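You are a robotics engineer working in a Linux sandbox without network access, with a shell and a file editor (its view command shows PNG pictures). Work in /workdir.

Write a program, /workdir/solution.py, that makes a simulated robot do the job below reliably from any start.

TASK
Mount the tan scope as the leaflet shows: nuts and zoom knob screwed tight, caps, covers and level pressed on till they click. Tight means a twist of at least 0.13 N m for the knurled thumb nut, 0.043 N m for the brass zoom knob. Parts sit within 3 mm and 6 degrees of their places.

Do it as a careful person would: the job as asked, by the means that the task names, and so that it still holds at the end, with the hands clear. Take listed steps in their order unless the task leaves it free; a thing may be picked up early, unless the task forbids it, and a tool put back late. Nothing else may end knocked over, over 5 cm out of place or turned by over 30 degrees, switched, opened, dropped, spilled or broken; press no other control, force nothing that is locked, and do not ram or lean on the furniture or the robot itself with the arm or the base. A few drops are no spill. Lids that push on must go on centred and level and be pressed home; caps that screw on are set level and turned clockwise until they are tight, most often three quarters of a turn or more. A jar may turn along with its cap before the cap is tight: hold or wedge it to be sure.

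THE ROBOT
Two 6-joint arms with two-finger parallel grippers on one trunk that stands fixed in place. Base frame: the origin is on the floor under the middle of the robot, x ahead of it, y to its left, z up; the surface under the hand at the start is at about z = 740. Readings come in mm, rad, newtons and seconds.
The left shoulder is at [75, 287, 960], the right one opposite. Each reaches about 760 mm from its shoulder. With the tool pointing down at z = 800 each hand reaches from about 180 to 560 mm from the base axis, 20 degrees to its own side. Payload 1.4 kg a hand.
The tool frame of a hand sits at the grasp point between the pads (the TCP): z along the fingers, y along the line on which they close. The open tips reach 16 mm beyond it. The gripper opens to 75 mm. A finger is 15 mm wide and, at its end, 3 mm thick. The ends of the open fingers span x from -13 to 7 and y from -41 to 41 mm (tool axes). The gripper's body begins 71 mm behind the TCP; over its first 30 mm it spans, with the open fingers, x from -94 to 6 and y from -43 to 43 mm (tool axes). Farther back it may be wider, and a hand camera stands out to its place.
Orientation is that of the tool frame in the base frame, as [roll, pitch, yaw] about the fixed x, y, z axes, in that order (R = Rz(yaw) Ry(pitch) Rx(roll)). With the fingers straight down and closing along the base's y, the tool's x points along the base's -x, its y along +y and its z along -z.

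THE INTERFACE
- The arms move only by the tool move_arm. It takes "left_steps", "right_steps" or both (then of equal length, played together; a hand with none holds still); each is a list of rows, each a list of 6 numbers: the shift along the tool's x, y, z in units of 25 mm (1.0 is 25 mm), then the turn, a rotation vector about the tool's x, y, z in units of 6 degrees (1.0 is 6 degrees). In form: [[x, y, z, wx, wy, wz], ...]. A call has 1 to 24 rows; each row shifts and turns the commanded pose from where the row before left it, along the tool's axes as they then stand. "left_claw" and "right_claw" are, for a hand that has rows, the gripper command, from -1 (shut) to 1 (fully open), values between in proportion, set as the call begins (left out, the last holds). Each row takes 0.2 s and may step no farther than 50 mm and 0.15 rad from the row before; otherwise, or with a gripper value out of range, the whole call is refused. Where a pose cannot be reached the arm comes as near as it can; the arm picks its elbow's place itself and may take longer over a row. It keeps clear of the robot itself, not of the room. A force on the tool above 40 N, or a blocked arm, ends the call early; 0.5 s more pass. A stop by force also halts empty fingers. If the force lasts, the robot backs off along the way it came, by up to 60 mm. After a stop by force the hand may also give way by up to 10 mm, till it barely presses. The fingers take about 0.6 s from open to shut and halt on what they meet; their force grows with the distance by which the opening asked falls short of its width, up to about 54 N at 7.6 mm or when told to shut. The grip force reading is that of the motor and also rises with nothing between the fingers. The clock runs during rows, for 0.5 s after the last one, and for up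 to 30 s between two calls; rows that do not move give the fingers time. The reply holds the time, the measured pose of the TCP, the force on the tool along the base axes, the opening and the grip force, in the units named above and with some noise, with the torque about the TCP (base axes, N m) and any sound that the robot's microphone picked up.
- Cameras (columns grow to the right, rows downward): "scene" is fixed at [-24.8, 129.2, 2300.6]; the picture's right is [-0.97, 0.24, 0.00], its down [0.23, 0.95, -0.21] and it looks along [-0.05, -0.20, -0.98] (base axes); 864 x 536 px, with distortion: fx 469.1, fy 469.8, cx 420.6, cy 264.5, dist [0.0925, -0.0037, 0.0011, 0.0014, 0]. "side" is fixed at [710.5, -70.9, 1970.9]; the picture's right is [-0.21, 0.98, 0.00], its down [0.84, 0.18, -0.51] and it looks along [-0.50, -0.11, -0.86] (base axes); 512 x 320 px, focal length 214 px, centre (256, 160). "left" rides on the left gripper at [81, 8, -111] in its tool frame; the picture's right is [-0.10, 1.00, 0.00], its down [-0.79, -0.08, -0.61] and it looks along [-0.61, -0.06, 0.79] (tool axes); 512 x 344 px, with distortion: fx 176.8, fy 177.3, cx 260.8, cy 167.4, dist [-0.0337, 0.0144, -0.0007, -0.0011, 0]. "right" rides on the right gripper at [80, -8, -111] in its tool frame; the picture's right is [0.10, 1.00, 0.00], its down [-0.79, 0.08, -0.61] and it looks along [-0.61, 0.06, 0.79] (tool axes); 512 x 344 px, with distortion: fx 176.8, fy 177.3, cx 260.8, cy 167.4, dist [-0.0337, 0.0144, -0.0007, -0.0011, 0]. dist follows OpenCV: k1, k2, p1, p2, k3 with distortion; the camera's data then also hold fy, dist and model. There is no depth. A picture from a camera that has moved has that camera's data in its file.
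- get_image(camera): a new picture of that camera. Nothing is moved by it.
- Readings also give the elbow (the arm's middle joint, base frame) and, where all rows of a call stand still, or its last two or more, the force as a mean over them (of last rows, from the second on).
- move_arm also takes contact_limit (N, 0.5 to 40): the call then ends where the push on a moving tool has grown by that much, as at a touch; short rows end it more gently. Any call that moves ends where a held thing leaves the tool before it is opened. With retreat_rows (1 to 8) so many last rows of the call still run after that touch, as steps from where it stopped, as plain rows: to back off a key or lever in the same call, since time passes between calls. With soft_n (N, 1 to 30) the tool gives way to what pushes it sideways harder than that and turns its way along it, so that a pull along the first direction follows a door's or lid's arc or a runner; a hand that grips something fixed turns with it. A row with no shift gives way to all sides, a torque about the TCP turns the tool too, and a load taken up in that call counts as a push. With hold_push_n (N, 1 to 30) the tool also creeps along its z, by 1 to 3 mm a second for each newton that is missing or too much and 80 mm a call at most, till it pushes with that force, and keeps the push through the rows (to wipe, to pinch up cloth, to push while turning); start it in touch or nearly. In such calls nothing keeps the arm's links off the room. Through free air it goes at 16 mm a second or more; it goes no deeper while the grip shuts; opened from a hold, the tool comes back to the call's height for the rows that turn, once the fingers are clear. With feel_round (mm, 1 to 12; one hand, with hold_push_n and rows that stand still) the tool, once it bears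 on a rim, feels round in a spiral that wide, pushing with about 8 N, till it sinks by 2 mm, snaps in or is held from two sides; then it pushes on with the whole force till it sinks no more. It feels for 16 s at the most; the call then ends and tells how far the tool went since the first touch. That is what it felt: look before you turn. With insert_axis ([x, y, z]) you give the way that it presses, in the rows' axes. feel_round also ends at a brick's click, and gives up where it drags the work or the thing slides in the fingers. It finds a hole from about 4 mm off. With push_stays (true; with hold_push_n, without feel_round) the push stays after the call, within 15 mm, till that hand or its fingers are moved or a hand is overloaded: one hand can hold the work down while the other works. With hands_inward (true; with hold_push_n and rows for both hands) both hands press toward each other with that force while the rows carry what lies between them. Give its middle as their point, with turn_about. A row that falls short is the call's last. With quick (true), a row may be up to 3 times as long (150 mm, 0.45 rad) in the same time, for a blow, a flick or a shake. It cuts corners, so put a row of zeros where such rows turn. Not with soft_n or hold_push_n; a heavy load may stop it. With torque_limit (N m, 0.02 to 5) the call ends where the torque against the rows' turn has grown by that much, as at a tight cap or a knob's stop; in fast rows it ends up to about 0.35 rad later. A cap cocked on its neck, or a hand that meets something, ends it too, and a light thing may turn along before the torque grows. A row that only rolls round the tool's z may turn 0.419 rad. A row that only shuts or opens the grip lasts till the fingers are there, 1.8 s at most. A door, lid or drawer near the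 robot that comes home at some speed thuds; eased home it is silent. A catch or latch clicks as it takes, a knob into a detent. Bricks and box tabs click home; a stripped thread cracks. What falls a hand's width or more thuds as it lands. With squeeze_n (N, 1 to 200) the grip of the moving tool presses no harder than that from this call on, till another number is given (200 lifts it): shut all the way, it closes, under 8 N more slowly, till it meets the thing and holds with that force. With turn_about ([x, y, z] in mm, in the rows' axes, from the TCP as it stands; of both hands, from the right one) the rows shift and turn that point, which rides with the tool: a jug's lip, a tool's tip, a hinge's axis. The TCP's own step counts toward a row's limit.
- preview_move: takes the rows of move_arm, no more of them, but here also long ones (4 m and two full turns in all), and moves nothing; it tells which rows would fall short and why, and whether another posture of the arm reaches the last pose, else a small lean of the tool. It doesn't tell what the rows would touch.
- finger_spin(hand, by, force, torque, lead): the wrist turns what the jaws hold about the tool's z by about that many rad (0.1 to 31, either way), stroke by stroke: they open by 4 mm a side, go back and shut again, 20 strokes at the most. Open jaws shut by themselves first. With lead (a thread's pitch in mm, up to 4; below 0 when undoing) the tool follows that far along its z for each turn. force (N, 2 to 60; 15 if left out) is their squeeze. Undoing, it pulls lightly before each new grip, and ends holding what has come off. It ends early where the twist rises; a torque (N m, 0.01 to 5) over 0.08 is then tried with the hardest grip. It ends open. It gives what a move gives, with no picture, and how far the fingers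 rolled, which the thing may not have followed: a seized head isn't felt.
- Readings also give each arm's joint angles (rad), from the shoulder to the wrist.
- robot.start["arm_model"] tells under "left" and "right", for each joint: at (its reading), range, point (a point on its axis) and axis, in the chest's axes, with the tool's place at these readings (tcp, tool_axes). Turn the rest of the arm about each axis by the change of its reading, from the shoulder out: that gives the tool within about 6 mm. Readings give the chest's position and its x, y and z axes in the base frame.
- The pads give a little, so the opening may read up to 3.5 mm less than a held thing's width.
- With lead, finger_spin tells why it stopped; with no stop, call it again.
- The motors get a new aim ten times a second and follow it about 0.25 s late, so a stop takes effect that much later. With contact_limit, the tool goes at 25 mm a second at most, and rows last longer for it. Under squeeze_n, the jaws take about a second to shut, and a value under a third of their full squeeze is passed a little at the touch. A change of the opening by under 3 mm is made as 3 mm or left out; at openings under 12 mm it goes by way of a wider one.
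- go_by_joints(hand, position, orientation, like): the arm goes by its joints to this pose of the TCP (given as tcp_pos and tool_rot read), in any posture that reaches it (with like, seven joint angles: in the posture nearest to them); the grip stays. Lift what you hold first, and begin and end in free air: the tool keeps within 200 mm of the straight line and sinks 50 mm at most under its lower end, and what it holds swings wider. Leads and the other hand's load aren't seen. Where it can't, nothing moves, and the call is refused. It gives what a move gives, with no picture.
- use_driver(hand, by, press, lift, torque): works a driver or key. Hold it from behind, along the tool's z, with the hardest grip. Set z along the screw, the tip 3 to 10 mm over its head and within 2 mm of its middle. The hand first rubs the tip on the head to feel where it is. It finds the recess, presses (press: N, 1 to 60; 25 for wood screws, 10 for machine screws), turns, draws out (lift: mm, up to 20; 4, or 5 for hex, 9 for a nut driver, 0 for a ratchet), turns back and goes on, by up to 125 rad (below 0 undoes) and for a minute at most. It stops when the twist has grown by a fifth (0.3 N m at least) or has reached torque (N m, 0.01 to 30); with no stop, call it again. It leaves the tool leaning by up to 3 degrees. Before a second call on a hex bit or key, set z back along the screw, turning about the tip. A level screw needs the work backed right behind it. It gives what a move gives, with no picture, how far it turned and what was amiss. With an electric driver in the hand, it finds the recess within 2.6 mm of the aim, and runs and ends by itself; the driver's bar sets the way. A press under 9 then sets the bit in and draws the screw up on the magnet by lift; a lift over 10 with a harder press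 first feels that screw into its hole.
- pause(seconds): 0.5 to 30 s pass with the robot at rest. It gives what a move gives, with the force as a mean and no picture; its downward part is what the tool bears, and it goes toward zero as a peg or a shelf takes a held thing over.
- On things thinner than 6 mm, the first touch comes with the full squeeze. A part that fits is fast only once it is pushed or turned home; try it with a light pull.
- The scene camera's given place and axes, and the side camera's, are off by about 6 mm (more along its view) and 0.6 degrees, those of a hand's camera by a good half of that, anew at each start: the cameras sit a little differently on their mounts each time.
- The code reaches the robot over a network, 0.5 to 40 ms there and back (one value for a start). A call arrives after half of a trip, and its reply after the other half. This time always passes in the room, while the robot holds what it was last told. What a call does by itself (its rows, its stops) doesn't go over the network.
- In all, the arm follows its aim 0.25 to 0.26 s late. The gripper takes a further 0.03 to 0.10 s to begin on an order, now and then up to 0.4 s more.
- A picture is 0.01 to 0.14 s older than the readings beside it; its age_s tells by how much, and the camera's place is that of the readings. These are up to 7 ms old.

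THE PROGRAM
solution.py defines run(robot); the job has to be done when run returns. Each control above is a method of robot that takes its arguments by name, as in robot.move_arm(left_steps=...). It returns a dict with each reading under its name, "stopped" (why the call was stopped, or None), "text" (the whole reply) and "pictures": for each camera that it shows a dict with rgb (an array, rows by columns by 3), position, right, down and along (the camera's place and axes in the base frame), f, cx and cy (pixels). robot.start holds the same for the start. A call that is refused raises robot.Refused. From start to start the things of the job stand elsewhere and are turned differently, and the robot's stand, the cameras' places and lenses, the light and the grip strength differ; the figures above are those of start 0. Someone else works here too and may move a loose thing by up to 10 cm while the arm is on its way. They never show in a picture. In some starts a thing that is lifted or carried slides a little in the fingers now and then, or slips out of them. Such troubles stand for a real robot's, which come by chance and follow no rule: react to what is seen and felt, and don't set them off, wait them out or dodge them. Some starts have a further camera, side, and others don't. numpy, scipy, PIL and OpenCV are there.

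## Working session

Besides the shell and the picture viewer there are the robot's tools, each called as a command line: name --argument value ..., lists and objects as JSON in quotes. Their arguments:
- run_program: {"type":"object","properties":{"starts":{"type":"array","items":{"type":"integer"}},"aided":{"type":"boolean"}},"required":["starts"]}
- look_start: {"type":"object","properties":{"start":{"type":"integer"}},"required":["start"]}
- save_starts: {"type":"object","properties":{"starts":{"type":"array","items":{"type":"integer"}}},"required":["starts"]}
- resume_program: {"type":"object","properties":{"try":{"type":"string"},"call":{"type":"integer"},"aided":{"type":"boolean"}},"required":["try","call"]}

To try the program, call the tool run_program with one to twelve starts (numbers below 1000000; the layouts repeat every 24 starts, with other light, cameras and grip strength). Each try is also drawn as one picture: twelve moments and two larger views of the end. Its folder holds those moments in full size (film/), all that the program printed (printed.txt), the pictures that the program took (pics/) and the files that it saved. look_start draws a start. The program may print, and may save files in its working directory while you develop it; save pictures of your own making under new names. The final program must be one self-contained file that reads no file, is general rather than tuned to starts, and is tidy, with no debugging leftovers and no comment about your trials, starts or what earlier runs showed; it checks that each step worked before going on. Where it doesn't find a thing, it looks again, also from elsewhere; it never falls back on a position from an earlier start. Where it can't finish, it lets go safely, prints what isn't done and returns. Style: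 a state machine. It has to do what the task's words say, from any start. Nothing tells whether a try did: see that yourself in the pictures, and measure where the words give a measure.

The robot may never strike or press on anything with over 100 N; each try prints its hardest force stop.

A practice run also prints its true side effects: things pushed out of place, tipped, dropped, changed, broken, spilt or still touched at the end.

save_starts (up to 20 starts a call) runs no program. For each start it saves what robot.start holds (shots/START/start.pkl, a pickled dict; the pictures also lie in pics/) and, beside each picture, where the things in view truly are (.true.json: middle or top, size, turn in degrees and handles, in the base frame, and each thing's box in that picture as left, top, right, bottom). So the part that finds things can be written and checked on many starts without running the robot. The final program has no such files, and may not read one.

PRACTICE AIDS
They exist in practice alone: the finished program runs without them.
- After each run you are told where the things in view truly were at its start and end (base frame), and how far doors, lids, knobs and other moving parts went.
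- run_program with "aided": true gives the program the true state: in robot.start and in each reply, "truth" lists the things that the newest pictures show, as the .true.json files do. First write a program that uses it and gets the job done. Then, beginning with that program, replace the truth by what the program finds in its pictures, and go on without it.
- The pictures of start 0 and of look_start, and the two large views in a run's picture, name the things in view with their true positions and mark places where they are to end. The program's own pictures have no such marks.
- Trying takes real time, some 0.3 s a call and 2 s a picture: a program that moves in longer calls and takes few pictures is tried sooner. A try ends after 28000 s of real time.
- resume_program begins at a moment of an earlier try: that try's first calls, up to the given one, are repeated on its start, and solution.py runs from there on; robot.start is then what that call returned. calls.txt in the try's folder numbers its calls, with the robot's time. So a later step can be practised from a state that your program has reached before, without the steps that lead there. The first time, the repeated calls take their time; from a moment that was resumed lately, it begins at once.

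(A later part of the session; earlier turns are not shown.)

```bash
cd /workdir; wc -l src/*.py dev/*.py dev/*.sh; cat src/a_geom.py src/b_mesh.py
```

```text
   108 src/a_geom.py
   229 src/b_mesh.py
   157 src/c_shapes.py
   347 src/d_vision.py
   105 src/e_kinematics.py
   160 src/f_belief.py
   178 src/g_arm.py
   206 src/h_world.py
   255 src/i_search.py
   364 src/j_plan.py
    98 src/k_kit.py
   243 src/l_skills.py
   439 src/m_job.py
     2 dev/all.py
   130 dev/ba.py
     6 dev/c1.py
     2 dev/cfg.py
    21 dev/colours.py
    24 dev/e1.py
    48 dev/e2.py
    20 dev/e3.py
    28 dev/e4.py
    29 dev/errm.py
    50 dev/fake.py
    13 dev/fitall.py
    48 dev/fitfinger.py
    96 dev/harness.py
    67 dev/lib0.py
    16 dev/mont.py
     7 dev/ov.py
    30 dev/ovv.py
    76 dev/pm.py
    22 dev/show.py
     2 dev/sub.py
    16 dev/t1.py
    12 dev/t10.py
     8 dev/t11.py
    14 dev/t12.py
    22 dev/t13.py
     9 dev/t14.py
    26 dev/t15.py
    21 dev/t16.py
    28 dev/t17.py
    23 dev/t18.py
    12 dev/t2.py
     8 dev/t3.py
    14 dev/t4.py
     8 dev/t5.py
    16 dev/t6.py
    19 dev/t7.py
    24 dev/t8.py
    10 dev/t9.py
     8 dev/tr.py
   102 dev/wrap.py
    19 dev/x1.py
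    28 dev/x10.py
    22 dev/x2.py
    13 dev/x3.py
    20 dev/x4.py
    13 dev/x5.py
    18 dev/x6.py
     9 dev/x7.py
    17 dev/x8.py
    24 dev/x9.py
   133 dev/xlib.py
    10 dev/zoom.py
     3 dev/lg.sh
     3 dev/mk.sh
  4358 total
import functools
import itertools
import math

import cv2
import numpy as np
from scipy.spatial import ConvexHull
from scipy.spatial.transform import Rotation

# ---------------------------------------------------------------------------
# Rigid motions. Poses are 4 x 4 matrices, lengths are millimetres.
# ---------------------------------------------------------------------------

DEG = math.pi / 180
X, Y, Z = np.eye(3)
DOWN = np.diag([-1.0, 1.0, -1.0])


def norm(v):
    return float(np.linalg.norm(v))


def unit(v):
    v = np.asarray(v, float)
    return v / np.maximum(np.linalg.norm(v, axis=-1, keepdims=True), 1e-12)


def turn(vector):
    """Rotation matrix of a rotation vector."""
    return cv2.Rodrigues(np.array(vector, float))[0]


def rotvec(matrix):
    return Rotation.from_matrix(matrix[:3, :3]).as_rotvec()


def rot(axis, degrees):
    return turn(np.asarray(axis) * degrees * DEG)


def spun(axis, angles):
    """Rotation matrices about an axis, for one angle or a stack of them."""
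    cross = np.array([(0, -axis[2], axis[1]), (axis[2], 0, -axis[0]), (-axis[1], axis[0], 0)])
    angles = np.asarray(angles)[..., None, None]
    return np.eye(3) + np.sin(angles) * cross + (1 - np.cos(angles)) * (cross @ cross)


def pose(position=(0, 0, 0), rotation=np.eye(3)):
    result = np.zeros(np.shape(position)[:-1] + (4, 4))
    result[..., :3, :3], result[..., :3, 3], result[..., 3, 3] = rotation, position, 1
    return result


def inverse(frame):
    return pose(-frame[:3, :3].T @ frame[:3, 3], frame[:3, :3].T)


def apply(frame, points):
    return np.asarray(points, float) @ frame[:3, :3].T + frame[:3, 3]


def shifted(frame, shift):
    return pose(frame[:3, 3] + shift, frame[:3, :3])


def nudged(frame, twist):
    """The frame shifted and turned about its own origin, along the outer axes."""
    return pose(frame[:3, 3] + twist[:3], turn(twist[3:]) @ frame[:3, :3])


def twist_between(start, end):
    return np.r_[end[:3, 3] - start[:3, 3], rotvec(end[:3, :3] @ start[:3, :3].T)]


def spreads(shift, degrees):
    """Standard deviations of a twist."""
    return np.r_[np.broadcast_to(shift, 3), np.broadcast_to(degrees, 3) * DEG]


def travel_between(starts, end):
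    """How far poses are apart, a turn counted at a hand's length; the first may be a stack."""
    return (np.linalg.norm(starts[..., :3, 3] - end[:3, 3], axis=-1)
            + 150 * np.linalg.norm(starts[..., :3, :3] - end[:3, :3], axis=(-1, -2)) / math.sqrt(2))


def gap_to_line(points, start, end):
    """The distances of points from the straight stretch between two others; all may be stacks."""
    along = np.clip(((points - start) * (end - start)).sum(-1) / ((end - start) ** 2).sum(-1), 0, 1)
    return np.linalg.norm(points - start - along[..., None] * (end - start), axis=-1)


def angle_between(a, b):
    return math.degrees(math.acos(np.clip(unit(a) @ unit(b), -1, 1)))


def align(a, b):
    """Smallest rotation that takes direction a to direction b."""
    axis = np.cross(unit(a), unit(b))
    if norm(axis) < 1e-9:
        axis = np.cross(a, X if abs(unit(a)[0]) < 0.9 else Y)
    return rot(unit(axis), angle_between(a, b))


def hand_axes(yaw=0.0, lean=0.0, side=0.0):
    """Tool axes: fingers down, leaned away from the camera, then yawed."""
    return rot(Z, yaw) @ rot(Y, -lean) @ rot(X, side) @ DOWN


# ---------------------------------------------------------------------------
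# Triangle meshes
# ---------------------------------------------------------------------------

# Each material under neutral light: its colour, how much its brightness and its hue vary,
# and how strongly its brightness flickers from pixel to pixel.
LOOKS = {
    "unknown": ((115, 112, 108), 9.0, 9.0, 8),
    "table": ((160, 124, 84), 0.26, 0.05, 9),
    "green": ((127, 142, 119), 0.20, 0.025, 5),
    "black": ((37, 37, 38), 0.33, 0.05, 6),
    "steel": ((106, 107, 108), 0.42, 0.04, 35),
    "plate": ((89, 91, 94), 0.30, 0.035, 5),
    "tan": ((125, 102, 68), 0.27, 0.04, 7),
    "brass": ((114, 88, 28), 0.32, 0.09, 14),
    "orange": ((132, 60, 23), 0.36, 0.11, 7),
    "red": ((120, 37, 32), 0.30, 0.12, 7),
    "lime": ((165, 185, 72), 0.25, 0.12, 12),
    "wood": ((112, 88, 56), 0.36, 0.05, 7),
    "finger": ((42, 41, 37), 0.42, 0.07, 5),
    "hole": ((18, 17, 17), 0.45, 0.15, 6),
    "label": ((165, 158, 146), 0.30, 0.05, 20),
}
MATERIAL = {name: index for index, name in enumerate(LOOKS)}


class Solid:
    """Triangles with one material each; 'quiet' solids hide things but give no edges."""

    def __init__(self, vertices, faces, materials, quiet=False):
        self.vertices = np.array(vertices, float)
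        self.faces = np.array(faces, int)
        self.materials = np.array([MATERIAL[name] for name in materials])
        self.quiet = quiet

    def at(self, position=(0, 0, 0), rotation=np.eye(3)):
        self.vertices = apply(pose(position, rotation), self.vertices)
        return self


def lathe(profile, material, sides=32, quiet=False):
    """Solid of revolution about z; the (radius, z) profile runs anticlockwise."""
    names = [material] * (len(profile) - 1) if isinstance(material, str) else material
    angles = np.arange(sides) * 2 * math.pi / sides
    vertices, rings = [], []
    for radius, height in profile:
        count = sides if radius > 0 else 1
        rings.append(len(vertices) + np.arange(sides + 1) % count)
        vertices += [(radius * math.cos(a), radius * math.sin(a), height) for a in angles[:count]]
    faces, materials = [], []
    for low, high, name in zip(rings, rings[1:], names):
        for k in range(sides):
            for face in ((low[k], low[k + 1], high[k + 1]), (low[k], high[k + 1], high[k])):
                if len(set(face)) == 3:
                    faces.append(face)
                    materials.append(name)
    return Solid(vertices, faces, materials, quiet)


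def rod(radius, low, high, material, sides=24, quiet=False):
    return lathe([(0, low), (radius, low), (radius, high), (0, high)], material, sides, quiet)


def ear_triangles(outline):
    """Triangulates a simple anticlockwise polygon."""
    def area(a, b, c):
        return (b[0] - a[0]) * (c[1] - a[1]) - (b[1] - a[1]) * (c[0] - a[0])

    left, triangles = list(range(len(outline))), []
    while len(left) > 3:
        for k in range(len(left)):
            ear = left[k - 2], left[k - 1], left[k]
            a, b, c = (outline[i] for i in ear)
            others = (outline[i] for i in left if i not in ear)
            if area(a, b, c) > 1e-6 and not any(
                    min(area(a, b, p), area(b, c, p), area(c, a, p)) > -1e-6 for p in others):
                break
        triangles.append(ear)
        left.remove(ear[1])
    return triangles + [tuple(left)]


def prism(outline, low, high, material, quiet=False):
    """An anticlockwise (x, z) outline drawn out along y; the two ends may be lists."""
    n = len(outline)
    lows, highs = np.broadcast_to(low, n), np.broadcast_to(high, n)
    vertices = [(x, y, z) for ends in (lows, highs) for (x, z), y in zip(outline, ends)]
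    faces = []
    for a, b, c in ear_triangles(outline):
        faces += [(a, b, c), (n + a, n + c, n + b)]
    for a in range(n):
        b = (a + 1) % n
        faces += [(a, n + a, n + b), (a, n + b, b)]
    return Solid(vertices, faces, [material] * len(faces), quiet)


def block(xs, ys, zs, material, quiet=False):
    outline = [(xs[0], zs[0]), (xs[1], zs[0]), (xs[1], zs[1]), (xs[0], zs[1])]
    return prism(outline, ys[0], ys[1], material, quiet)


def loft(sections, material, quiet=False):
    """A solid through rectangles (z, x from, x to, y from, y to), lowest z first."""
    vertices = [(x, y, z) for z, x0, x1, y0, y1 in sections
                for x, y in ((x0, y0), (x1, y0), (x1, y1), (x0, y1))]
    top = len(vertices) - 4
    faces = [(0, 2, 1), (0, 3, 2), (top, top + 1, top + 2), (top, top + 2, top + 3)]
    for base, k in itertools.product(range(0, top, 4), range(4)):
        a, b = base + k, base + (k + 1) % 4
        faces += [(a, b, b + 4), (a, b + 4, a + 4)]
    return Solid(vertices, faces, [material] * len(faces), quiet)


def arc(radius, start, end, centre_z=0.0, steps=12):
    return [(radius * math.cos(a), centre_z + radius * math.sin(a))
            for a in np.linspace(start, end, steps + 1)]


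class Mesh:
    """Several solids as one shape, with the edges that can show in a picture."""

    def __init__(self, solids, folds=1, swell=0.25):
        """folds: in how many equal ways it can be turned about z; swell: by how many
        pixels its outline may seem too wide or too narrow."""
        self.spins = np.array([pose(rotation=rot(Z, 360 * k / folds)) for k in range(folds)])
        self.round, self.swell = folds > 2, swell
        starts = np.cumsum([0] + [len(solid.vertices) for solid in solids])
        self.vertices = np.vstack([solid.vertices for solid in solids])
        self.faces = np.vstack([solid.faces + start for solid, start in zip(solids, starts)])
        self.materials = np.concatenate([solid.materials for solid in solids])
        quiet = np.concatenate([[solid.quiet] * len(solid.faces) for solid in solids])
        corners = self.vertices[self.faces]
        self.normals = unit(np.cross(corners[:, 1] - corners[:, 0], corners[:, 2] - corners[:, 0]))
        self.centre = (self.vertices.min(0) + self.vertices.max(0)) / 2
        self.radius = np.linalg.norm(self.vertices - self.centre, axis=1).max()
        sides = {}
        for index in np.flatnonzero(~quiet):
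            a, b, c = self.faces[index]
            for edge in ((a, b), (b, c), (c, a)):
                sides.setdefault((min(edge), max(edge)), []).append(index)
        table = np.array([edge + tuple(pair) for edge, pair in sides.items() if len(pair) == 2],
                         int).reshape(-1, 4)
        bend = (self.normals[table[:, 2]] * self.normals[table[:, 3]]).sum(1)
        painted = self.materials[table[:, 2]] != self.materials[table[:, 3]]
        keep = painted | (bend < 0.9999)
        self.edges, self.edge_faces = table[keep, :2], table[keep, 2:]
        self.sharp = (painted | (bend < math.cos(40 * DEG)))[keep]

    def nearest_spin(self, frame, model):
        """Of the frames in which the mesh looks the same, the one turned least from the model."""
        if self.round:
            return pose(frame[:3, 3], align(model[:3, 2], frame[:3, 2]) @ model[:3, :3])
        return max(frame @ self.spins, key=lambda spun: (spun[:3, :3] * model[:3, :3]).sum())

    def turn_between(self, frame, model):
        return norm(twist_between(self.nearest_spin(frame, model), model)[3:]) / DEG

    def hull(self):
        return Hull(self.vertices)

    def colours(self):
        """The materials that cover a good part of it."""
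        corners = self.vertices[self.faces]
        areas = np.linalg.norm(np.cross(corners[:, 1] - corners[:, 0], corners[:, 2] - corners[:, 0]), axis=1)
        return np.flatnonzero(np.bincount(self.materials, areas) > 0.16 * areas.sum())

    def cloud(self):
        """Points all over the surface, about 3 mm apart."""
        corners = self.vertices[self.faces]
        longest = np.linalg.norm(corners - np.roll(corners, 1, 1), axis=2).max(1)
        points = [self.vertices]
        for triangle, count in zip(corners, np.ceil(longest / 2.5).astype(int)):
            a, b = np.triu_indices(count + 1)
            points.append(np.c_[a, b - a, count - b] @ triangle / count)
        points = np.vstack(points)
        return points[np.unique(np.rint(points / 3), axis=0, return_index=True)[1]]

    def rests(self):
        """Poses in which it can lie on the plane z = 0; those that look alike count once."""
        corners = self.vertices[self.faces]
        volumes = np.linalg.det(corners)
        weight_at = volumes @ corners.sum(1) / (4 * volumes.sum())
        found = []
        for plane in np.unique(ConvexHull(self.vertices).equations.round(4), axis=0):
            frame = pose((0, 0, -plane[3]), align(plane[:3], -Z))
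            points = apply(frame, self.vertices)
            foot = ConvexHull(points[points[:, 2] < 0.45, :2], qhull_options="QJ")
            margin = -(foot.equations @ np.r_[apply(frame, weight_at)[:2], 1]).max()
            if margin > 0.3 and -plane[3] < 100:
                found.append((margin, frame))
        kept = []
        for _, frame in sorted(found, key=lambda rest: -rest[0]):
            ups = (frame @ self.spins)[:, 2, :3]
            if all((ups @ other[2, :3]).max() < math.cos(12 * DEG) for other in kept):
                kept.append(frame)
        return kept


class Hull:
    """A convex piece for clearance checks."""

    def __init__(self, points):
        hull = ConvexHull(points)
        self.corners = hull.points[hull.vertices]
        self.planes = np.unique(hull.equations.round(5), axis=0)
        self.low, self.high = self.corners.min(0), self.corners.max(0)

    def gaps(self, points):
        """A lower bound of the distance of each point, a column each; below zero inside."""
        return (self.planes[:, :3] @ points + self.planes[:, 3:]).max(0)

    def distance(self, points, limit):
        """The gap to the nearest point, up to the limit."""
        return self.gaps(within(points, self.low - limit, self.high + limit)).min(initial=limit)


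def within(points, low, high):
    """Those of the points, a column each, that lie in a box."""
    return points.compress(((points > low[:, None]) & (points < high[:, None])).all(0), 1)


def box_corners(xs, ys, zs):
    return np.array(list(itertools.product(xs, ys, zs)), float)
```

```bash
cd /workdir; cat src/c_shapes.py
```

```text
# ---------------------------------------------------------------------------
# The things of the job. The board's frame has its origin on the board's top
# under the middle of the jig; a part goes onto its seat along its own -z.
# ---------------------------------------------------------------------------

BOARD_HALF = np.array([155.0, 430.0])
BOARD_THICKNESS = 12.0
BOARD_RIM = np.array([(x * BOARD_HALF[0], y * BOARD_HALF[1], 0) for side in (-1, 1) for along in np.linspace(-1, 1, 300)
                      for x, y in ((side, along), (along, side))])
PLATE_HALF, PLATE_TOP = (45.0, 100.0), 13.8
AXIS_HEIGHT = 60.0
SADDLE_TOP = 59.3
STUD_X, STUD_Y, STUD_TOP = 29.0, 52.0, 75.0
EAR = 6.9
SEAT_TOP = 27.0
BOSS_Y, BOSS_TOP = 92.4, 29.3
ALONG_Y = rot(X, -90)
ROUND = 36


def span(middle, half):
    return middle - half, middle + half


def spot(radius, x, y, z):
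    """The dark mouth of a hole."""
    return rod(radius, z - 0.3, z + 0.05, "hole", 16).at((x, y, 0))


def board_shape():
    xs, ys = span(0, BOARD_HALF[0]), span(0, BOARD_HALF[1])
    return Mesh([block(xs, ys, (-BOARD_THICKNESS, -0.1), "wood", quiet=True),
                 block(xs, ys, (-0.2, 0), "green"),
                 block((-152, -136.3), (-416.7, -305.3), (-0.1, 0.1), "label")])


def stands_shape():
    """The pegs, blocks and cradle that the parts are laid out on."""
    solids = [rod(2.1, 0, 11.7, "wood", 10).at((x, y, 0)) for x in (-70.4, -10.1) for y in (-230.4, -285.4)]
    solids += [block(span(-20, 11.8), span(-370, 11.8), (0, 14), "wood"),
               block(span(101.2, 14.6), span(-371.2, 8.7), (0, 12), "wood"),
               block(span(110, 17), span(215, 11.5), (0, 16), "wood", quiet=True)]
    for place, yaw, offset in (((-74, -164, 0), 0, 19.3), ((-59, 364, 0), 0, 18), ((-70, 281, 0), 90, 14)):
        solids += [block(span(x, 3.5), span(0, 11), (0, 5), "wood", quiet=True).at(place, rot(Z, yaw))
                   for x in (-offset, offset)]
    fork = [(-23.4, 0), (23.4, 0), (23.4, 30.3), (15.3, 30.3), (15.3, 19), (-15.3, 19), (-15.3, 30.3), (-23.4, 30.3)]
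    solids += [prism(fork, *span(y, 7.8), "wood", quiet=True).at((110, 0, 0)) for y in (153.4, 273.7)]
    return Mesh(solids)


def jig_shape():
    solids = [block(span(0, PLATE_HALF[0]), span(0, PLATE_HALF[1]), (0, PLATE_TOP), "plate"),
              block((-43, -25), (-70, 0), (13.7, 13.9), "label"),
              block(span(0, 10.5), span(0, 84), (PLATE_TOP, 22), "steel", quiet=True),
              block(span(0, 16.8), span(0, 63.7), (18.3, 39.6), "black")]
    dip = math.asin((AXIS_HEIGHT - SADDLE_TOP) / 15.2)
    saddle = ([(-36, 37), (36, 37), (36, SADDLE_TOP)] + arc(15.2, -dip, dip - math.pi, AXIS_HEIGHT)
              + [(-36, SADDLE_TOP)])
    for y in (-STUD_Y, STUD_Y):
        solids.append(prism(saddle, *span(y, 9.9), "black"))
        solids += [rod(2.4, SADDLE_TOP, STUD_TOP, "steel", 12).at((x, y, 0)) for x in (-STUD_X, STUD_X)]
    return Mesh(solids)


def scope_shape():
    outline = [((0, -154), "hole"), ((23, -154), "hole"), ((23, -161.8), "black"), ((25.7, -161.8), "black"),
               ((25.7, -151.6), "tan"), ((25.7, -120.7), "tan"), ((15, -77.9), "tan"), ((15, 72.1), "tan"),
               ((20.9, 80.9), "tan"), ((20.9, 84.3), "black"), ((22.3, 84.3), "black"), ((22.3, 100.4), "black"),
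               ((20.9, 100.4), "tan"), ((20.9, 151.9), "black"), ((20.9, 162.2), "black"),
               ((17.5, 162.2), "hole"), ((17.5, 156), "hole"), ((0, 156), "hole")]
    points, materials = zip(*outline)
    return Mesh([lathe(points, materials, 28).at(rotation=ALONG_Y),
                 block(span(0, 18.2), span(0, 19.4), span(0, 17.8), "tan"),
                 rod(11, 17.8, 32.6, "brass"),
                 rod(8.8, 18.2, 30.2, "brass").at(rotation=rot(Y, -90)),
                 rod(5.6, 21, BOSS_TOP, "tan", 16).at((0, BOSS_Y, 0)),
                 spot(2.2, 0, BOSS_Y, BOSS_TOP)])


def strap_shape(with_seat):
    inner, outer = math.asin(0.5 / 15.4), math.asin((EAR + 0.5) / 20.6)
    outline = ([(-35.8, 0)] + arc(15.4, math.pi - inner, inner, -0.5) + [(35.8, 0), (35.8, EAR)]
               + arc(20.6, outer, math.pi - outer, -0.5) + [(-35.8, EAR)])
    solids = [prism(outline, -9.8, 9.8, "black")] + [spot(2.7, x, 0, EAR) for x in (-STUD_X, STUD_X)]
    if with_seat:
        solids += [block(span(0, 10.8), span(0, 9.8), (19, SEAT_TOP), "red"), spot(3.5, 0, 0, SEAT_TOP)]
    return Mesh(solids, 2)


def nut_shape():
    profile = [(0, -14.4), (2.5, -14.5), (5.4, -14.5), (5.4, 3), (10.2, 3), (10.2, 14.5), (0, 14.5)]
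    return Mesh([lathe(profile, ["hole"] + ["steel"] * 5, 20)], ROUND, swell=0.8)


def knob_shape():
    profile = [(0, -17), (1.9, -17), (1.9, -8), (4.6, -8), (4.6, 0), (7, 0), (7, 17), (0, 17)]
    return Mesh([lathe(profile, ["steel"] * 2 + ["brass"] * 5, 20)], ROUND)


def level_shape():
    return Mesh([block(span(0, 14.6), span(0, 7.6), (8, 19.7), "red"),
                 block(span(0, 11), span(0, 3.3), (18.7, 20.1), "lime"),
                 rod(3, 0, 8, "black", 12)], 2)


def cup_shape(radius, height, bore, material):
    top = height / 2
    return Mesh([lathe([(0, top - 2.5), (bore, top - 2.5), (bore, -top), (radius, -top), (radius, top), (0, top)],
                       material, 28)], ROUND)


# Sections of one finger: z, x from and to, y from and to, counted from the pad.
FINGER = [(-58, -92, 6, 2, 24), (-42, -55, 6, 1.6, 20), (-11.3, -28.4, 6, 0.7, 7.3), (14.7, -5.6, 6, -0.1, 2.6)]
PALM = (-94, 7), (-65, 65), (-200, -55)


@functools.lru_cache(maxsize=8)
def hand_shape(opening):
    half = opening / 2
    return Mesh([loft([(z, a, b, half + c, half + d) for z, a, b, c, d in FINGER], "finger"),
                 loft([(z, a, b, -half - d, -half - c) for z, a, b, c, d in FINGER], "finger"),
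                 block(*PALM, "finger", quiet=True)])


# How many times more room than a fingertip each of the hand's hulls should have.
HULL_MARGINS = np.array([1.5, 1.5, 1.5, 1.5, 1, 1, 2.5, 2.5, 2.5, 2.5])


@functools.lru_cache(maxsize=None)
def hand_hulls(narrow, wide):
    """The room that the fingers sweep between two openings; the palm, the wrist and the camera on its stalk."""
    rings = [box_corners((a, b), (narrow / 2 + c, wide / 2 + d), [z]) for z, a, b, c, d in FINGER]
    fingers = [Hull(np.vstack(pair) * (1, side, 1)) for pair in zip(rings, rings[1:]) for side in (1, -1)]
    camera = [(x, y, z) for x, z in ((70, -118), (93, -100), (110, -123), (87, -142)) for y in (-26, 26)]
    return fingers + [Hull(box_corners(PALM[0], PALM[1], (-100, -55))),
                      Hull(box_corners((-100, 12), (-56, 56), (-215, -100))),
                      Hull(camera), Hull(box_corners((0, 85), (-22, 22), (-150, -108)))]


SHAPES = {
    "table": Mesh([block((-260, 700), (-900, 900), (-32, -BOARD_THICKNESS), "table", quiet=True)]),
    "board": board_shape(),
    "stands": stands_shape(),
    "jig": jig_shape(),
    "scope": scope_shape(),
    "red strap": strap_shape(True),
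    "plain strap": strap_shape(False),
    "nut": nut_shape(),
    "knob": knob_shape(),
    "large cap": cup_shape(16.9, 20, 12, "black"),
    "small cap": cup_shape(14, 19.4, 9.5, "black"),
    "big cover": cup_shape(29, 17.4, 26, "orange"),
    "small cover": cup_shape(23.6, 17.4, 21, "orange"),
    "level": level_shape(),
}
```

```bash
cd /workdir; cat src/d_vision.py src/e_kinematics.py
```

```text
# ---------------------------------------------------------------------------
# Pictures: projection, ray casting and edge matching
# ---------------------------------------------------------------------------

# Brightness and two colour differences.
TO_OPPONENT = np.array([[0.33, 0.34, 0.33], [1.0, -1.0, 0.0], [0.45, 0.45, -0.9]])
PALETTE = np.array([look[0] for look in LOOKS.values()], float) @ TO_OPPONENT.T
SHADE_SPREAD, HUE_SPREAD, FLICKER = np.array([look[1:] for look in LOOKS.values()], float).T


def tone(opponent):
    """Log brightness and hue of colours."""
    bright = np.maximum(opponent[..., :1], 0) + 25
    return np.concatenate([np.log(bright), opponent[..., 1:] / bright], -1)


def misfit(tones, material, slack=0.0):
    """Squared distance of tones from a material's, in units of its spread."""
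    gap = tones - tone(PALETTE)[material]
    return ((gap[..., 0] / SHADE_SPREAD[material]) ** 2
            + (gap[..., 1] ** 2 + gap[..., 2] ** 2) / (HUE_SPREAD[material] + slack) ** 2)


def likelihood(tones, material):
    """Log density of tones on a material, with heavy tails."""
    return -3 * np.log1p(misfit(tones, material) / 4) - np.log(SHADE_SPREAD * HUE_SPREAD ** 2)[material]


def edge_filters():
    """For each pair of materials: the colour mix that rises by 1 from the first to the
    second, and how far that step stands out of the flicker."""
    step = PALETTE[None] - PALETTE[:, None]
    doubt = (SHADE_SPREAD * (PALETTE[:, 0] + 25)) ** 2
    doubt = np.minimum(doubt[None] + doubt[:, None], 1e4)
    step[..., 0] *= np.clip(1 - 0.8 * doubt / np.maximum(step[..., 0] ** 2, 1), 0, 1)
    noise = np.full(step.shape, 3.5 ** 2)
    noise[..., 0] = (FLICKER[None] ** 2 + FLICKER[:, None] ** 2) / 2
    power = (step ** 2 / noise).sum(-1)
    filters = step / noise / np.maximum(power, 1)[..., None]
    power[0, :] = power[:, 0] = 0
    return filters, np.sqrt(power)


EDGE_FILTER, EDGE_POWER = edge_filters()


class Picture:
    """One camera picture with its lens model."""

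    def __init__(self, data):
        self.rgb = np.asarray(data["rgb"])
        self.height, self.width = self.rgb.shape[:2]
        self.focal = np.array([data["f"], data.get("fy", data["f"])], float)
        self.centre = np.array([data["cx"], data["cy"]], float) - 0.5
        self.dist = np.array(data.get("dist", np.zeros(5)), float)
        axes = np.array([data["right"], data["down"], data["along"]], float).T
        self.given = pose(data["position"], Rotation.from_matrix(axes).as_matrix())
        self.balance(np.ones(3))

    def balance(self, gain):
        """Takes the camera's brightness and colour cast out."""
        self.opponent = cv2.GaussianBlur(self.rgb * np.float32(gain), (0, 0), 0.5) @ np.float32(TO_OPPONENT.T)

    def pixels(self, flat):
        """Pixels of points (x / z, y / z) of the camera's frame."""
        k1, k2, p1, p2, k3 = self.dist
        x, y = flat[..., 0], flat[..., 1]
        r2 = np.minimum(x * x + y * y, 4.0)
        scale = 1 + r2 * (k1 + r2 * (k2 + r2 * k3))
        bent = np.stack([x * scale + 2 * p1 * x * y + p2 * (r2 + 2 * x * x),
                         y * scale + p1 * (r2 + 2 * y * y) + 2 * p2 * x * y], -1)
        return bent * self.focal + self.centre

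    def flat(self, pixels):
        pixels = np.asarray(pixels, float)
        flat = (pixels - self.centre) / self.focal
        for _ in range(6):
            flat = flat + (pixels - self.pixels(flat)) / self.focal
        return flat

    def inside(self, pixels, margin=2):
        return ((pixels >= margin) & (pixels < np.array([self.width, self.height]) - 1 - margin)).all(-1)

    def sample(self, image, pixels):
        """Image values at an (n, m, 2) array of pixels."""
        pixels = np.float32(pixels)
        return cv2.remap(image, pixels[..., 0], pixels[..., 1], cv2.INTER_CUBIC,
                         borderMode=cv2.BORDER_REPLICATE)


def flatten(points):
    return points[..., :2] / np.maximum(points[..., 2:], 1e-3)


def rays_of(flat):
    return np.concatenate([flat, np.ones(flat.shape[:-1] + (1,))], -1)


def cast(bodies, flat):
    """First hit of each ray on (mesh, pose in the camera's frame) pairs.

    Gives the depth, the body's index (-1 for none), the material and the normal.
    """
    rays = np.float32(rays_of(flat))
    lengths = np.linalg.norm(rays, axis=1)
    depth = np.full(len(rays), np.inf)
    owner = np.full(len(rays), -1)
    material = np.zeros(len(rays), int)
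    normal = np.zeros((len(rays), 3))
    for index, (mesh, frame) in enumerate(bodies):
        centre = apply(frame, mesh.centre)
        gap = centre @ centre - mesh.radius ** 2
        near = np.flatnonzero(rays @ centre > lengths * math.sqrt(gap)) if gap > 0 else np.arange(len(rays))
        if not len(near):
            continue
        corners = apply(frame, mesh.vertices)[mesh.faces]
        normals = mesh.normals @ frame[:3, :3].T
        offsets = (normals * corners[:, 0]).sum(1)
        front = np.flatnonzero((offsets < -1e-6) & (corners[..., 2].max(1) > 1))
        if not len(front):
            continue
        corners = corners[front]
        walls = np.float32(unit(np.cross(corners, np.roll(corners, -1, 1))))
        for chunk in np.array_split(near, 1 + len(near) * len(front) // 400000):
            bundle = rays[chunk]
            hit = bundle @ walls[:, 0].T < 1e-6
            hit &= bundle @ walls[:, 1].T < 1e-6
            hit &= bundle @ walls[:, 2].T < 1e-6
            ray, face = np.divmod(np.flatnonzero(hit), len(front))
            ray, face = chunk[ray], front[face]
            distance = offsets[face] / np.minimum((rays[ray] * normals[face]).sum(1), -1e-9)
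            order = np.argsort(-distance)
            order = order[distance[order] < depth[ray[order]]]
            ray, face = ray[order], face[order]
            depth[ray], owner[ray] = distance[order], index
            material[ray], normal[ray] = mesh.materials[face], normals[face]
    return depth, owner, material, normal


def edge_samples(mesh, frame, picture, spacing):
    """Points along the outlines and creases of a mesh, with their directions, in its own frame."""
    vertices = apply(frame, mesh.vertices)
    facing = ((mesh.normals @ frame[:3, :3].T) * vertices[mesh.faces[:, 0]]).sum(1) < 0
    first, second = facing[mesh.edge_faces].T
    chosen = np.flatnonzero((first != second) | (mesh.sharp & first))
    start, end = vertices[mesh.edges[chosen, 0]], vertices[mesh.edges[chosen, 1]]
    ahead = np.maximum(start[:, 2], end[:, 2]) > 25
    chosen, start, end = chosen[ahead], start[ahead], end[ahead]
    with np.errstate(divide="ignore", invalid="ignore"):
        cut = (25 - start[:, 2]) / (end[:, 2] - start[:, 2])
    low, high = np.where(start[:, 2] < 25, cut, 0.0), np.where(end[:, 2] < 25, cut, 1.0)
    a, b = start + low[:, None] * (end - start), start + high[:, None] * (end - start)
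    length = np.linalg.norm(flatten(a) - flatten(b), axis=1) * picture.focal[0]
    total = np.r_[0, np.cumsum(np.minimum(length / spacing, 150))]
    marks = np.arange(0.5, total[-1])
    k = np.searchsorted(total, marks) - 1
    share = (marks - total[k]) / (total[k + 1] - total[k])
    share = share / b[k, 2] / (share / b[k, 2] + (1 - share) / a[k, 2])
    start, end = mesh.vertices[mesh.edges[chosen[k], 0]], mesh.vertices[mesh.edges[chosen[k], 1]]
    return start + (low[k] + share * (high[k] - low[k]))[:, None] * (end - start), end - start


class Edges:
    """The visible model edges of a scene, each with its match strength across the edge."""

    STEP = 0.5

    def __init__(self, picture, bodies, members, reach, spacing=2.0):
        """members are the indices of the bodies to be matched; reach and spacing are in pixels."""
        self.picture = picture
        rows = []
        for index in members:
            mesh, frame = bodies[index]
            local, tangent = edge_samples(mesh, frame, picture, spacing * (1 + mesh.radius / 300))
            rows.append((np.full(len(local), index), local, apply(frame, local), tangent @ frame[:3, :3].T))
        self.owner, self.local, self.points, tangent = (np.concatenate(column) for column in zip(*rows))
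        self.flat = flatten(self.points)
        run = unit(tangent[:, :2] - self.flat * tangent[:, 2:])
        self.across = np.stack([-run[:, 1], run[:, 0]], 1)
        self.keep(picture.inside(picture.pixels(self.flat)) & (np.abs(self.flat) < 1.8).all(1))
        self.keep(cast(bodies, self.flat)[0] > self.points[:, 2] - 1.0)
        self.offsets = np.arange(-reach, reach + 0.01, self.STEP)
        self.strength = self.trust = np.zeros((0, len(self.offsets)))
        self.weight = self.outward = np.zeros(0)
        if len(self.owner):
            self.measure(bodies)

    def keep(self, mask):
        for name, value in vars(self).items():
            if name != "offsets" and isinstance(value, np.ndarray):
                setattr(self, name, value[mask])

    def beside(self, offsets):
        steps = np.asarray(offsets)[None, :, None] / self.picture.focal[0]
        return self.flat[:, None] + steps * self.across[:, None]

    def measure(self, bodies):
        count = len(self.owner)
        depth, owner, material, normal = cast(bodies, self.beside([-2.4, -0.8, 0.8, 2.4]).reshape(-1, 2))
        depth, owner, material = (value.reshape(count, 4) for value in (depth, owner, material))
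        normal = normal.reshape(count, 4, 3)
        wide = np.arange(self.offsets[0] - 2, self.offsets[-1] + 2.01, self.STEP)
        pixels = self.picture.pixels(self.beside(wide))
        line = self.picture.sample(self.picture.opponent, pixels)
        first, second = material[:, 1], material[:, 2]
        slope = line[:, 6:-2] - line[:, 2:-6]
        unsure = EDGE_POWER[first, second] < 4
        signed = np.maximum(np.einsum("nmc,nc->nm", slope, EDGE_FILTER[first, second]), 0)
        either = np.linalg.norm(slope, axis=2) / (25 + 2 * (FLICKER[first] + FLICKER[second]))[:, None]
        tones = tone(line)
        slack = 0.1 * np.linalg.norm(tone(PALETTE)[first, 1:] - tone(PALETTE)[second, 1:], axis=1)[:, None]
        doubt = misfit(tones[:, :-8], first[:, None], slack) + misfit(tones[:, 8:], second[:, None], slack)
        strength = np.where(unsure[:, None], either, signed)
        self.trust = 1 / (1 + (doubt / 14) ** 2)
        self.strength = strength * self.picture.inside(pixels[:, 4:-4], 1)
        self.outward = 1.0 * (owner[:, 1] == self.owner) - (owner[:, 2] == self.owner)
        plain = material[:, 1] == material[:, 2]
        flush = plain & ((normal[:, 1] * normal[:, 2]).sum(1) > 0.8)
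        crowded = ((material[:, 0] != material[:, 1]) | (material[:, 2] != material[:, 3]))
        hidden = ((depth[:, 1:3] < self.points[:, 2:] - 3) & (owner[:, 1:3] != self.owner[:, None])).any(1)
        self.weight = np.where(plain, 0.25, 1.0) * np.where(crowded, 0.4, 1.0) * np.where(unsure & ~plain, 0.4, 1.0)
        self.keep(~flush & ~hidden)

    def match(self, guess, spread):
        """Where the edge lies across each sample, near the guess, and how clearly it shows."""
        strength = self.strength
        peak = np.zeros(strength.shape, bool)
        peak[:, 1:-1] = (strength[:, 1:-1] >= strength[:, :-2]) & (strength[:, 1:-1] > strength[:, 2:])
        away = (self.offsets[None] - guess[:, None]) / np.reshape(spread, (-1, 1))
        best = np.argmax(np.minimum(strength, 0.6) * self.trust * peak * np.exp(-0.5 * away ** 2), 1)
        rows = np.arange(len(best))
        best = np.clip(best, 1, len(self.offsets) - 2)
        left, middle, right = strength[rows, best - 1], strength[rows, best], strength[rows, best + 1]
        fine = np.clip(0.5 * (left - right) / np.minimum(left - 2 * middle + right, -1e-6), -1, 1)
        clarity = np.clip((middle - 0.08) / 0.25, 0, 1) * self.trust[rows, best] * peak[rows, best]
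        return self.offsets[best] + fine * self.STEP, clarity

    def shift_of(self, points):
        """How far the samples have moved across their edges when they lie at these points."""
        return ((flatten(points) - self.flat) * self.across).sum(-1) * self.picture.focal[0]

    def gradient(self, points):
        """Pixels across the edge per millimetre along the camera's axes."""
        lateral = self.across * self.picture.focal[0] / points[:, 2:]
        return np.c_[lateral, -(lateral * flatten(points)).sum(1)]

    def jacobian(self, points, origin):
        """Pixels across the edge per unit of a twist about the origin."""
        gradient = self.gradient(points)
        return np.c_[gradient, np.cross(points - origin, gradient)]

    def search(self, origin, doubt):
        """The twist within the doubt (a covariance) that best lays the edges on the picture's."""
        values, vectors = np.linalg.eigh(doubt)
        root = vectors * np.sqrt(np.maximum(values, 0))
        slopes = self.jacobian(self.points, origin) @ root / self.STEP
        gain = np.float32(self.weight[:, None] * self.trust * np.minimum(self.strength, 0.6))
        rows, middle = np.arange(len(gain)), len(self.offsets) // 2
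        draws = np.random.default_rng(0)
        mean, scatter = np.zeros(6), 1.3 * np.eye(6)
        for _ in range(7):
            blur = max(0.35 * math.sqrt(((slopes @ scatter) ** 2).sum(1).mean()), 1.0)
            table = cv2.GaussianBlur(gain, (0, 1), blur) * math.sqrt(blur)
            tries = mean + draws.standard_normal((240, 6)) @ scatter.T
            columns = np.clip(np.rint(tries @ slopes.T).astype(int) + middle, 0, 2 * middle)
            scores = table[rows, columns].mean(1) - 0.002 * (tries ** 2).sum(1)
            best = tries[np.argsort(-scores)[:24]]
            mean = best.mean(0)
            scatter = np.linalg.cholesky(0.75 * np.cov(best.T) + 0.25 * scatter @ scatter.T)
        return root @ mean


class Fit:
    """Some bodies of a scene fitted to a picture as one rigid thing.

    The twist is about the first body's origin, along the camera's axes. 'share' is the part of
    the outline that was found, 'amount' how much outline there was to find.
    """

    def __init__(self, picture, bodies, members, doubt, accept=None):
        self.origin, self.swell = bodies[members[0]][1][:3, 3], bodies[members[0]][0].swell
        self.twist, self.share, self.amount = np.zeros(6), 0.0, 0.0
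        self.information = self.pull = None
        edges = self.edges(picture, bodies, members, 3.0, accept)
        if edges.weight.sum() < 6:
            return
        slopes = edges.jacobian(edges.points, self.origin)
        blur = math.sqrt(np.percentile(((slopes @ doubt) * slopes).sum(1), 80))
        if blur > 1.0:
            wide = self.edges(picture, bodies, members, min(round(2.7 * blur + 2), 30), accept)
            self.twist = wide.search(self.origin, doubt)
        for spreads in ((2.5, 1.8), (1.5, 1.2, 1.2)):
            if self.twist.any():
                edges = self.edges(picture, bodies, members, 4.0, accept)
            if edges.weight.sum() < 6:
                return
            self.refine(edges, doubt, spreads)
        self.amount = edges.weight.sum()

    @property
    def good(self):
        return self.share > 0.25 and self.amount > 10

    def softened(self, bias):
        """What the fit tells of the twist, in information form, if it is wrong by a bias of this covariance."""
        soften = np.linalg.inv(np.eye(6) + self.information @ bias)
        return soften @ self.information, soften @ self.pull

    def motion(self):
        return nudged(pose(self.origin), self.twist) @ pose(-self.origin)

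    def edges(self, picture, bodies, members, reach, accept):
        motion = self.motion()
        moved = [(mesh, motion @ frame if index in members else frame) for index, (mesh, frame) in enumerate(bodies)]
        edges = Edges(picture, moved, members, reach)
        if accept:
            edges.keep(accept(edges))
        return edges

    def refine(self, edges, doubt, spreads):
        """Robust Gauss-Newton steps; the whole outline may seem a little swollen or shrunk."""
        unmoved = apply(inverse(self.motion()), edges.points)
        for spread in spreads:
            points = apply(self.motion(), unmoved)
            expected = edges.shift_of(points)
            found, clarity = edges.match(expected, spread)
            miss = found - expected
            weight = edges.weight * clarity / (1 + (2 * miss / spread) ** 2)
            self.share = (edges.weight * clarity * np.exp(-0.5 * (miss / 0.9) ** 2)).sum() / edges.weight.sum()
            slopes = np.c_[edges.jacobian(points, self.origin + self.twist[:3]), edges.outward]
            information = slopes.T @ (slopes * weight[:, None]) / 0.6 ** 2
            pull = slopes.T @ (weight * miss) / 0.6 ** 2
            swell = information[:6, 6] / (information[6, 6] + 1 / self.swell ** 2)
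            self.information = information[:6, :6] - np.outer(swell, information[6, :6])
            self.pull = pull[:6] - swell * pull[6] + self.information @ self.twist
            self.twist = doubt @ np.linalg.solve(np.eye(6) + self.information @ doubt, self.pull)


def fit_bias(mesh, frame):
    """The covariance of what a fit gets wrong however long the outline is; the frame is before the camera."""
    sight, distance = unit(frame[:3, 3]), norm(frame[:3, 3])
    size = 2 * mesh.radius * 177 / distance
    result = np.diag(spreads(0.05 + distance / 1000, 0.1 + 8 / mesh.radius) ** 2)
    result[:3, :3] += np.outer(sight, sight) * (distance * (0.002 + 1.4 * mesh.swell / size)) ** 2
    return result


# ---------------------------------------------------------------------------
# Kinematics of one arm: swing, shoulder, elbow, wrist pitch, wrist lean, roll
# ---------------------------------------------------------------------------

SHOULDER = {"left": np.array([60.0, 300.0, 960.0]), "right": np.array([60.0, -300.0, 960.0])}
HIP, UPPER_ARM, FOREARM, WRIST_LINK = 20.0, 264.0, np.array([245.0, 0.0, 60.0]), 74.0
WRIST_TO_TCP = np.array([44.0, 0.0, 166.3])
CHEST_CORNER = np.array([166.0, 880.0])  # x of its front and z of its top
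LOWEST = np.array([-1.7, -1.53, 0.3, -1.53, -1.53, -2.05])
HIGHEST = np.array([1.7, 2.05, 3.05, 1.53, 1.53, 2.05])
STIFFNESS = 1000 * np.array([290.0, 290.0, 200.0, 16.0, 15.0, 8.0])  # N mm for each radian


def joints_from_reading(side, angles):
    sign = 1 if side == "right" else -1
    return np.array([sign * angles[0], angles[1], angles[3], angles[4],
                     sign * (math.pi / 2 - angles[5]), -sign * angles[6]])


def chain(side, joints):
    """The tool's pose, and a point on each joint's axis with that axis; the joints may be a stack."""
    angles = np.moveaxis(joints, -1, 0)
    swing = spun(Z, angles[0])
    shoulder = SHOULDER[side] + swing[..., 0] * HIP
    elbow = shoulder + (swing @ spun(Y, angles[1]))[..., 2] * UPPER_ARM
    knuckle = elbow + swing @ spun(Y, angles[1] + angles[2] - math.pi / 2) @ FOREARM
    pitched = swing @ spun(Y, angles[1:4].sum(0) - math.pi)
    wrist = knuckle - pitched[..., 2] * WRIST_LINK
    leaned = pitched @ spun(X, angles[4])
    axes = leaned @ spun(Z, angles[5]) @ DOWN
    return (pose(wrist + axes @ WRIST_TO_TCP, axes),
            np.stack([shoulder - swing[..., 0] * HIP, shoulder, elbow, knuckle, wrist, wrist], -2),
            np.stack([swing[..., 2]] + [swing[..., 1]] * 3 + [pitched[..., 0], leaned[..., 2]], -2))


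def forward(side, joints):
    return chain(side, joints)[0]


def solve(side, tools):
    """Joints for one tool pose or a stack of them; past full stretch the elbow goes beyond its limit."""
    axes = tools[..., :3, :3]
    wrist = tools[..., :3, 3] - axes @ WRIST_TO_TCP - SHOULDER[side]
    swing = np.arctan2(wrist[..., 1], wrist[..., 0])
    level = axes @ DOWN
    cos, sin = np.cos(swing)[..., None], np.sin(swing)[..., None]
    ahead = cos * level[..., 0, :] + sin * level[..., 1, :]
    aside = cos * level[..., 1, :] - sin * level[..., 0, :]
    pitch = np.arctan2(ahead[..., 2], level[..., 2, 2])
    out = np.hypot(wrist[..., 0], wrist[..., 1]) - HIP + WRIST_LINK * np.sin(pitch)
    up = wrist[..., 2] + WRIST_LINK * np.cos(pitch)
    forearm = norm(FOREARM)
    fold = (out ** 2 + up ** 2 - UPPER_ARM ** 2 - forearm ** 2) / (2 * UPPER_ARM * forearm)
    bend = np.arccos(np.clip(fold, -1, 1))
    shoulder = np.arctan2(out, up) - np.arctan2(forearm * np.sin(bend), UPPER_ARM + forearm * np.cos(bend))
    elbow = bend + math.atan2(FOREARM[2], FOREARM[0])
    return np.stack([swing, shoulder, elbow - np.maximum(fold - 1, 0), pitch + math.pi - shoulder - elbow,
                     -np.arcsin(np.clip(aside[..., 2], -1, 1)), np.arctan2(aside[..., 0], aside[..., 1])], -1)


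def room_in_joints(joints):
    """Distance to the nearest joint limit; a nearly straight elbow counts as one."""
    room = np.minimum(joints - LOWEST, HIGHEST - joints)
    room[..., 2] = np.minimum(room[..., 2], (joints[..., 2] - LOWEST[2] - 0.1) / 3)
    return room.min(-1)


class Balls:
    """An arm as a cluster of balls, at one set of joint angles or a stack of them."""

    HAND_RADII, LINK_RADII = np.array([18, 18, 52, 52, 42, 28]), np.array([54, 54, 54, 50, 45, 45, 45])

    def __init__(self, side, joints, opening):
        tool, points, _ = chain(side, joints)
        hand = np.array([(-15, opening / 2, -10, 1), (-15, -opening / 2, -10, 1), (-44, 14, -92, 1), (-44, -14, -92, 1),
                         (-44, 0, -166, 1), (72, 0, -132, 1)])
        self.hand = hand @ tool[..., :3, :].swapaxes(-1, -2)
        self.shoulder, self.elbow, knuckle = (points[..., k:k + 1, :] for k in (1, 2, 3))
        self.links = np.concatenate([self.shoulder + (self.elbow - self.shoulder) * k / 4 for k in (1, 2, 3, 4)]
                                    + [self.elbow + (knuckle - self.elbow) * k / 3 for k in (1, 2, 3)], -2)

    def room_at_trunk(self):
        """How far the hand is from the chest and from its own upper arm."""
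        beyond = self.hand[..., ::2] - CHEST_CORNER
        chest = np.linalg.norm(np.maximum(beyond, 0), axis=-1) + np.minimum(beyond.max(-1), 0)
        upper_arm = gap_to_line(self.hand, self.shoulder, self.elbow) - self.LINK_RADII[0]
        return (np.minimum(chest, upper_arm) - self.HAND_RADII).min(-1)

    def room_beside(self, other):
        mine, theirs = (np.concatenate([balls.hand, balls.links], -2) for balls in (self, other))
        radii = np.r_[self.HAND_RADII, self.LINK_RADII]
        return (np.linalg.norm(mine[..., None, :] - theirs, axis=-1) - radii[:, None] - radii).min((-1, -2))


def gravity_torques(tool, points, axes, load):
    """N m on each joint from the links' weight and a load (kg) at the fingers."""
    masses = [(1, 1.47, points[1:3].mean(0)), (2, 0.98, points[2:4].mean(0)), (3, 0.87, points[4]),
              (5, 0.7, apply(tool, (-41, 0, -91))), (5, load, tool[:3, 3])]
    torques = np.zeros(6)
    for last, mass, centre in masses:
        moments = (np.cross(centre - points, -Z) * axes).sum(1)
        torques[:last + 1] += 9.81e-3 * mass * moments[:last + 1]
    return torques
```

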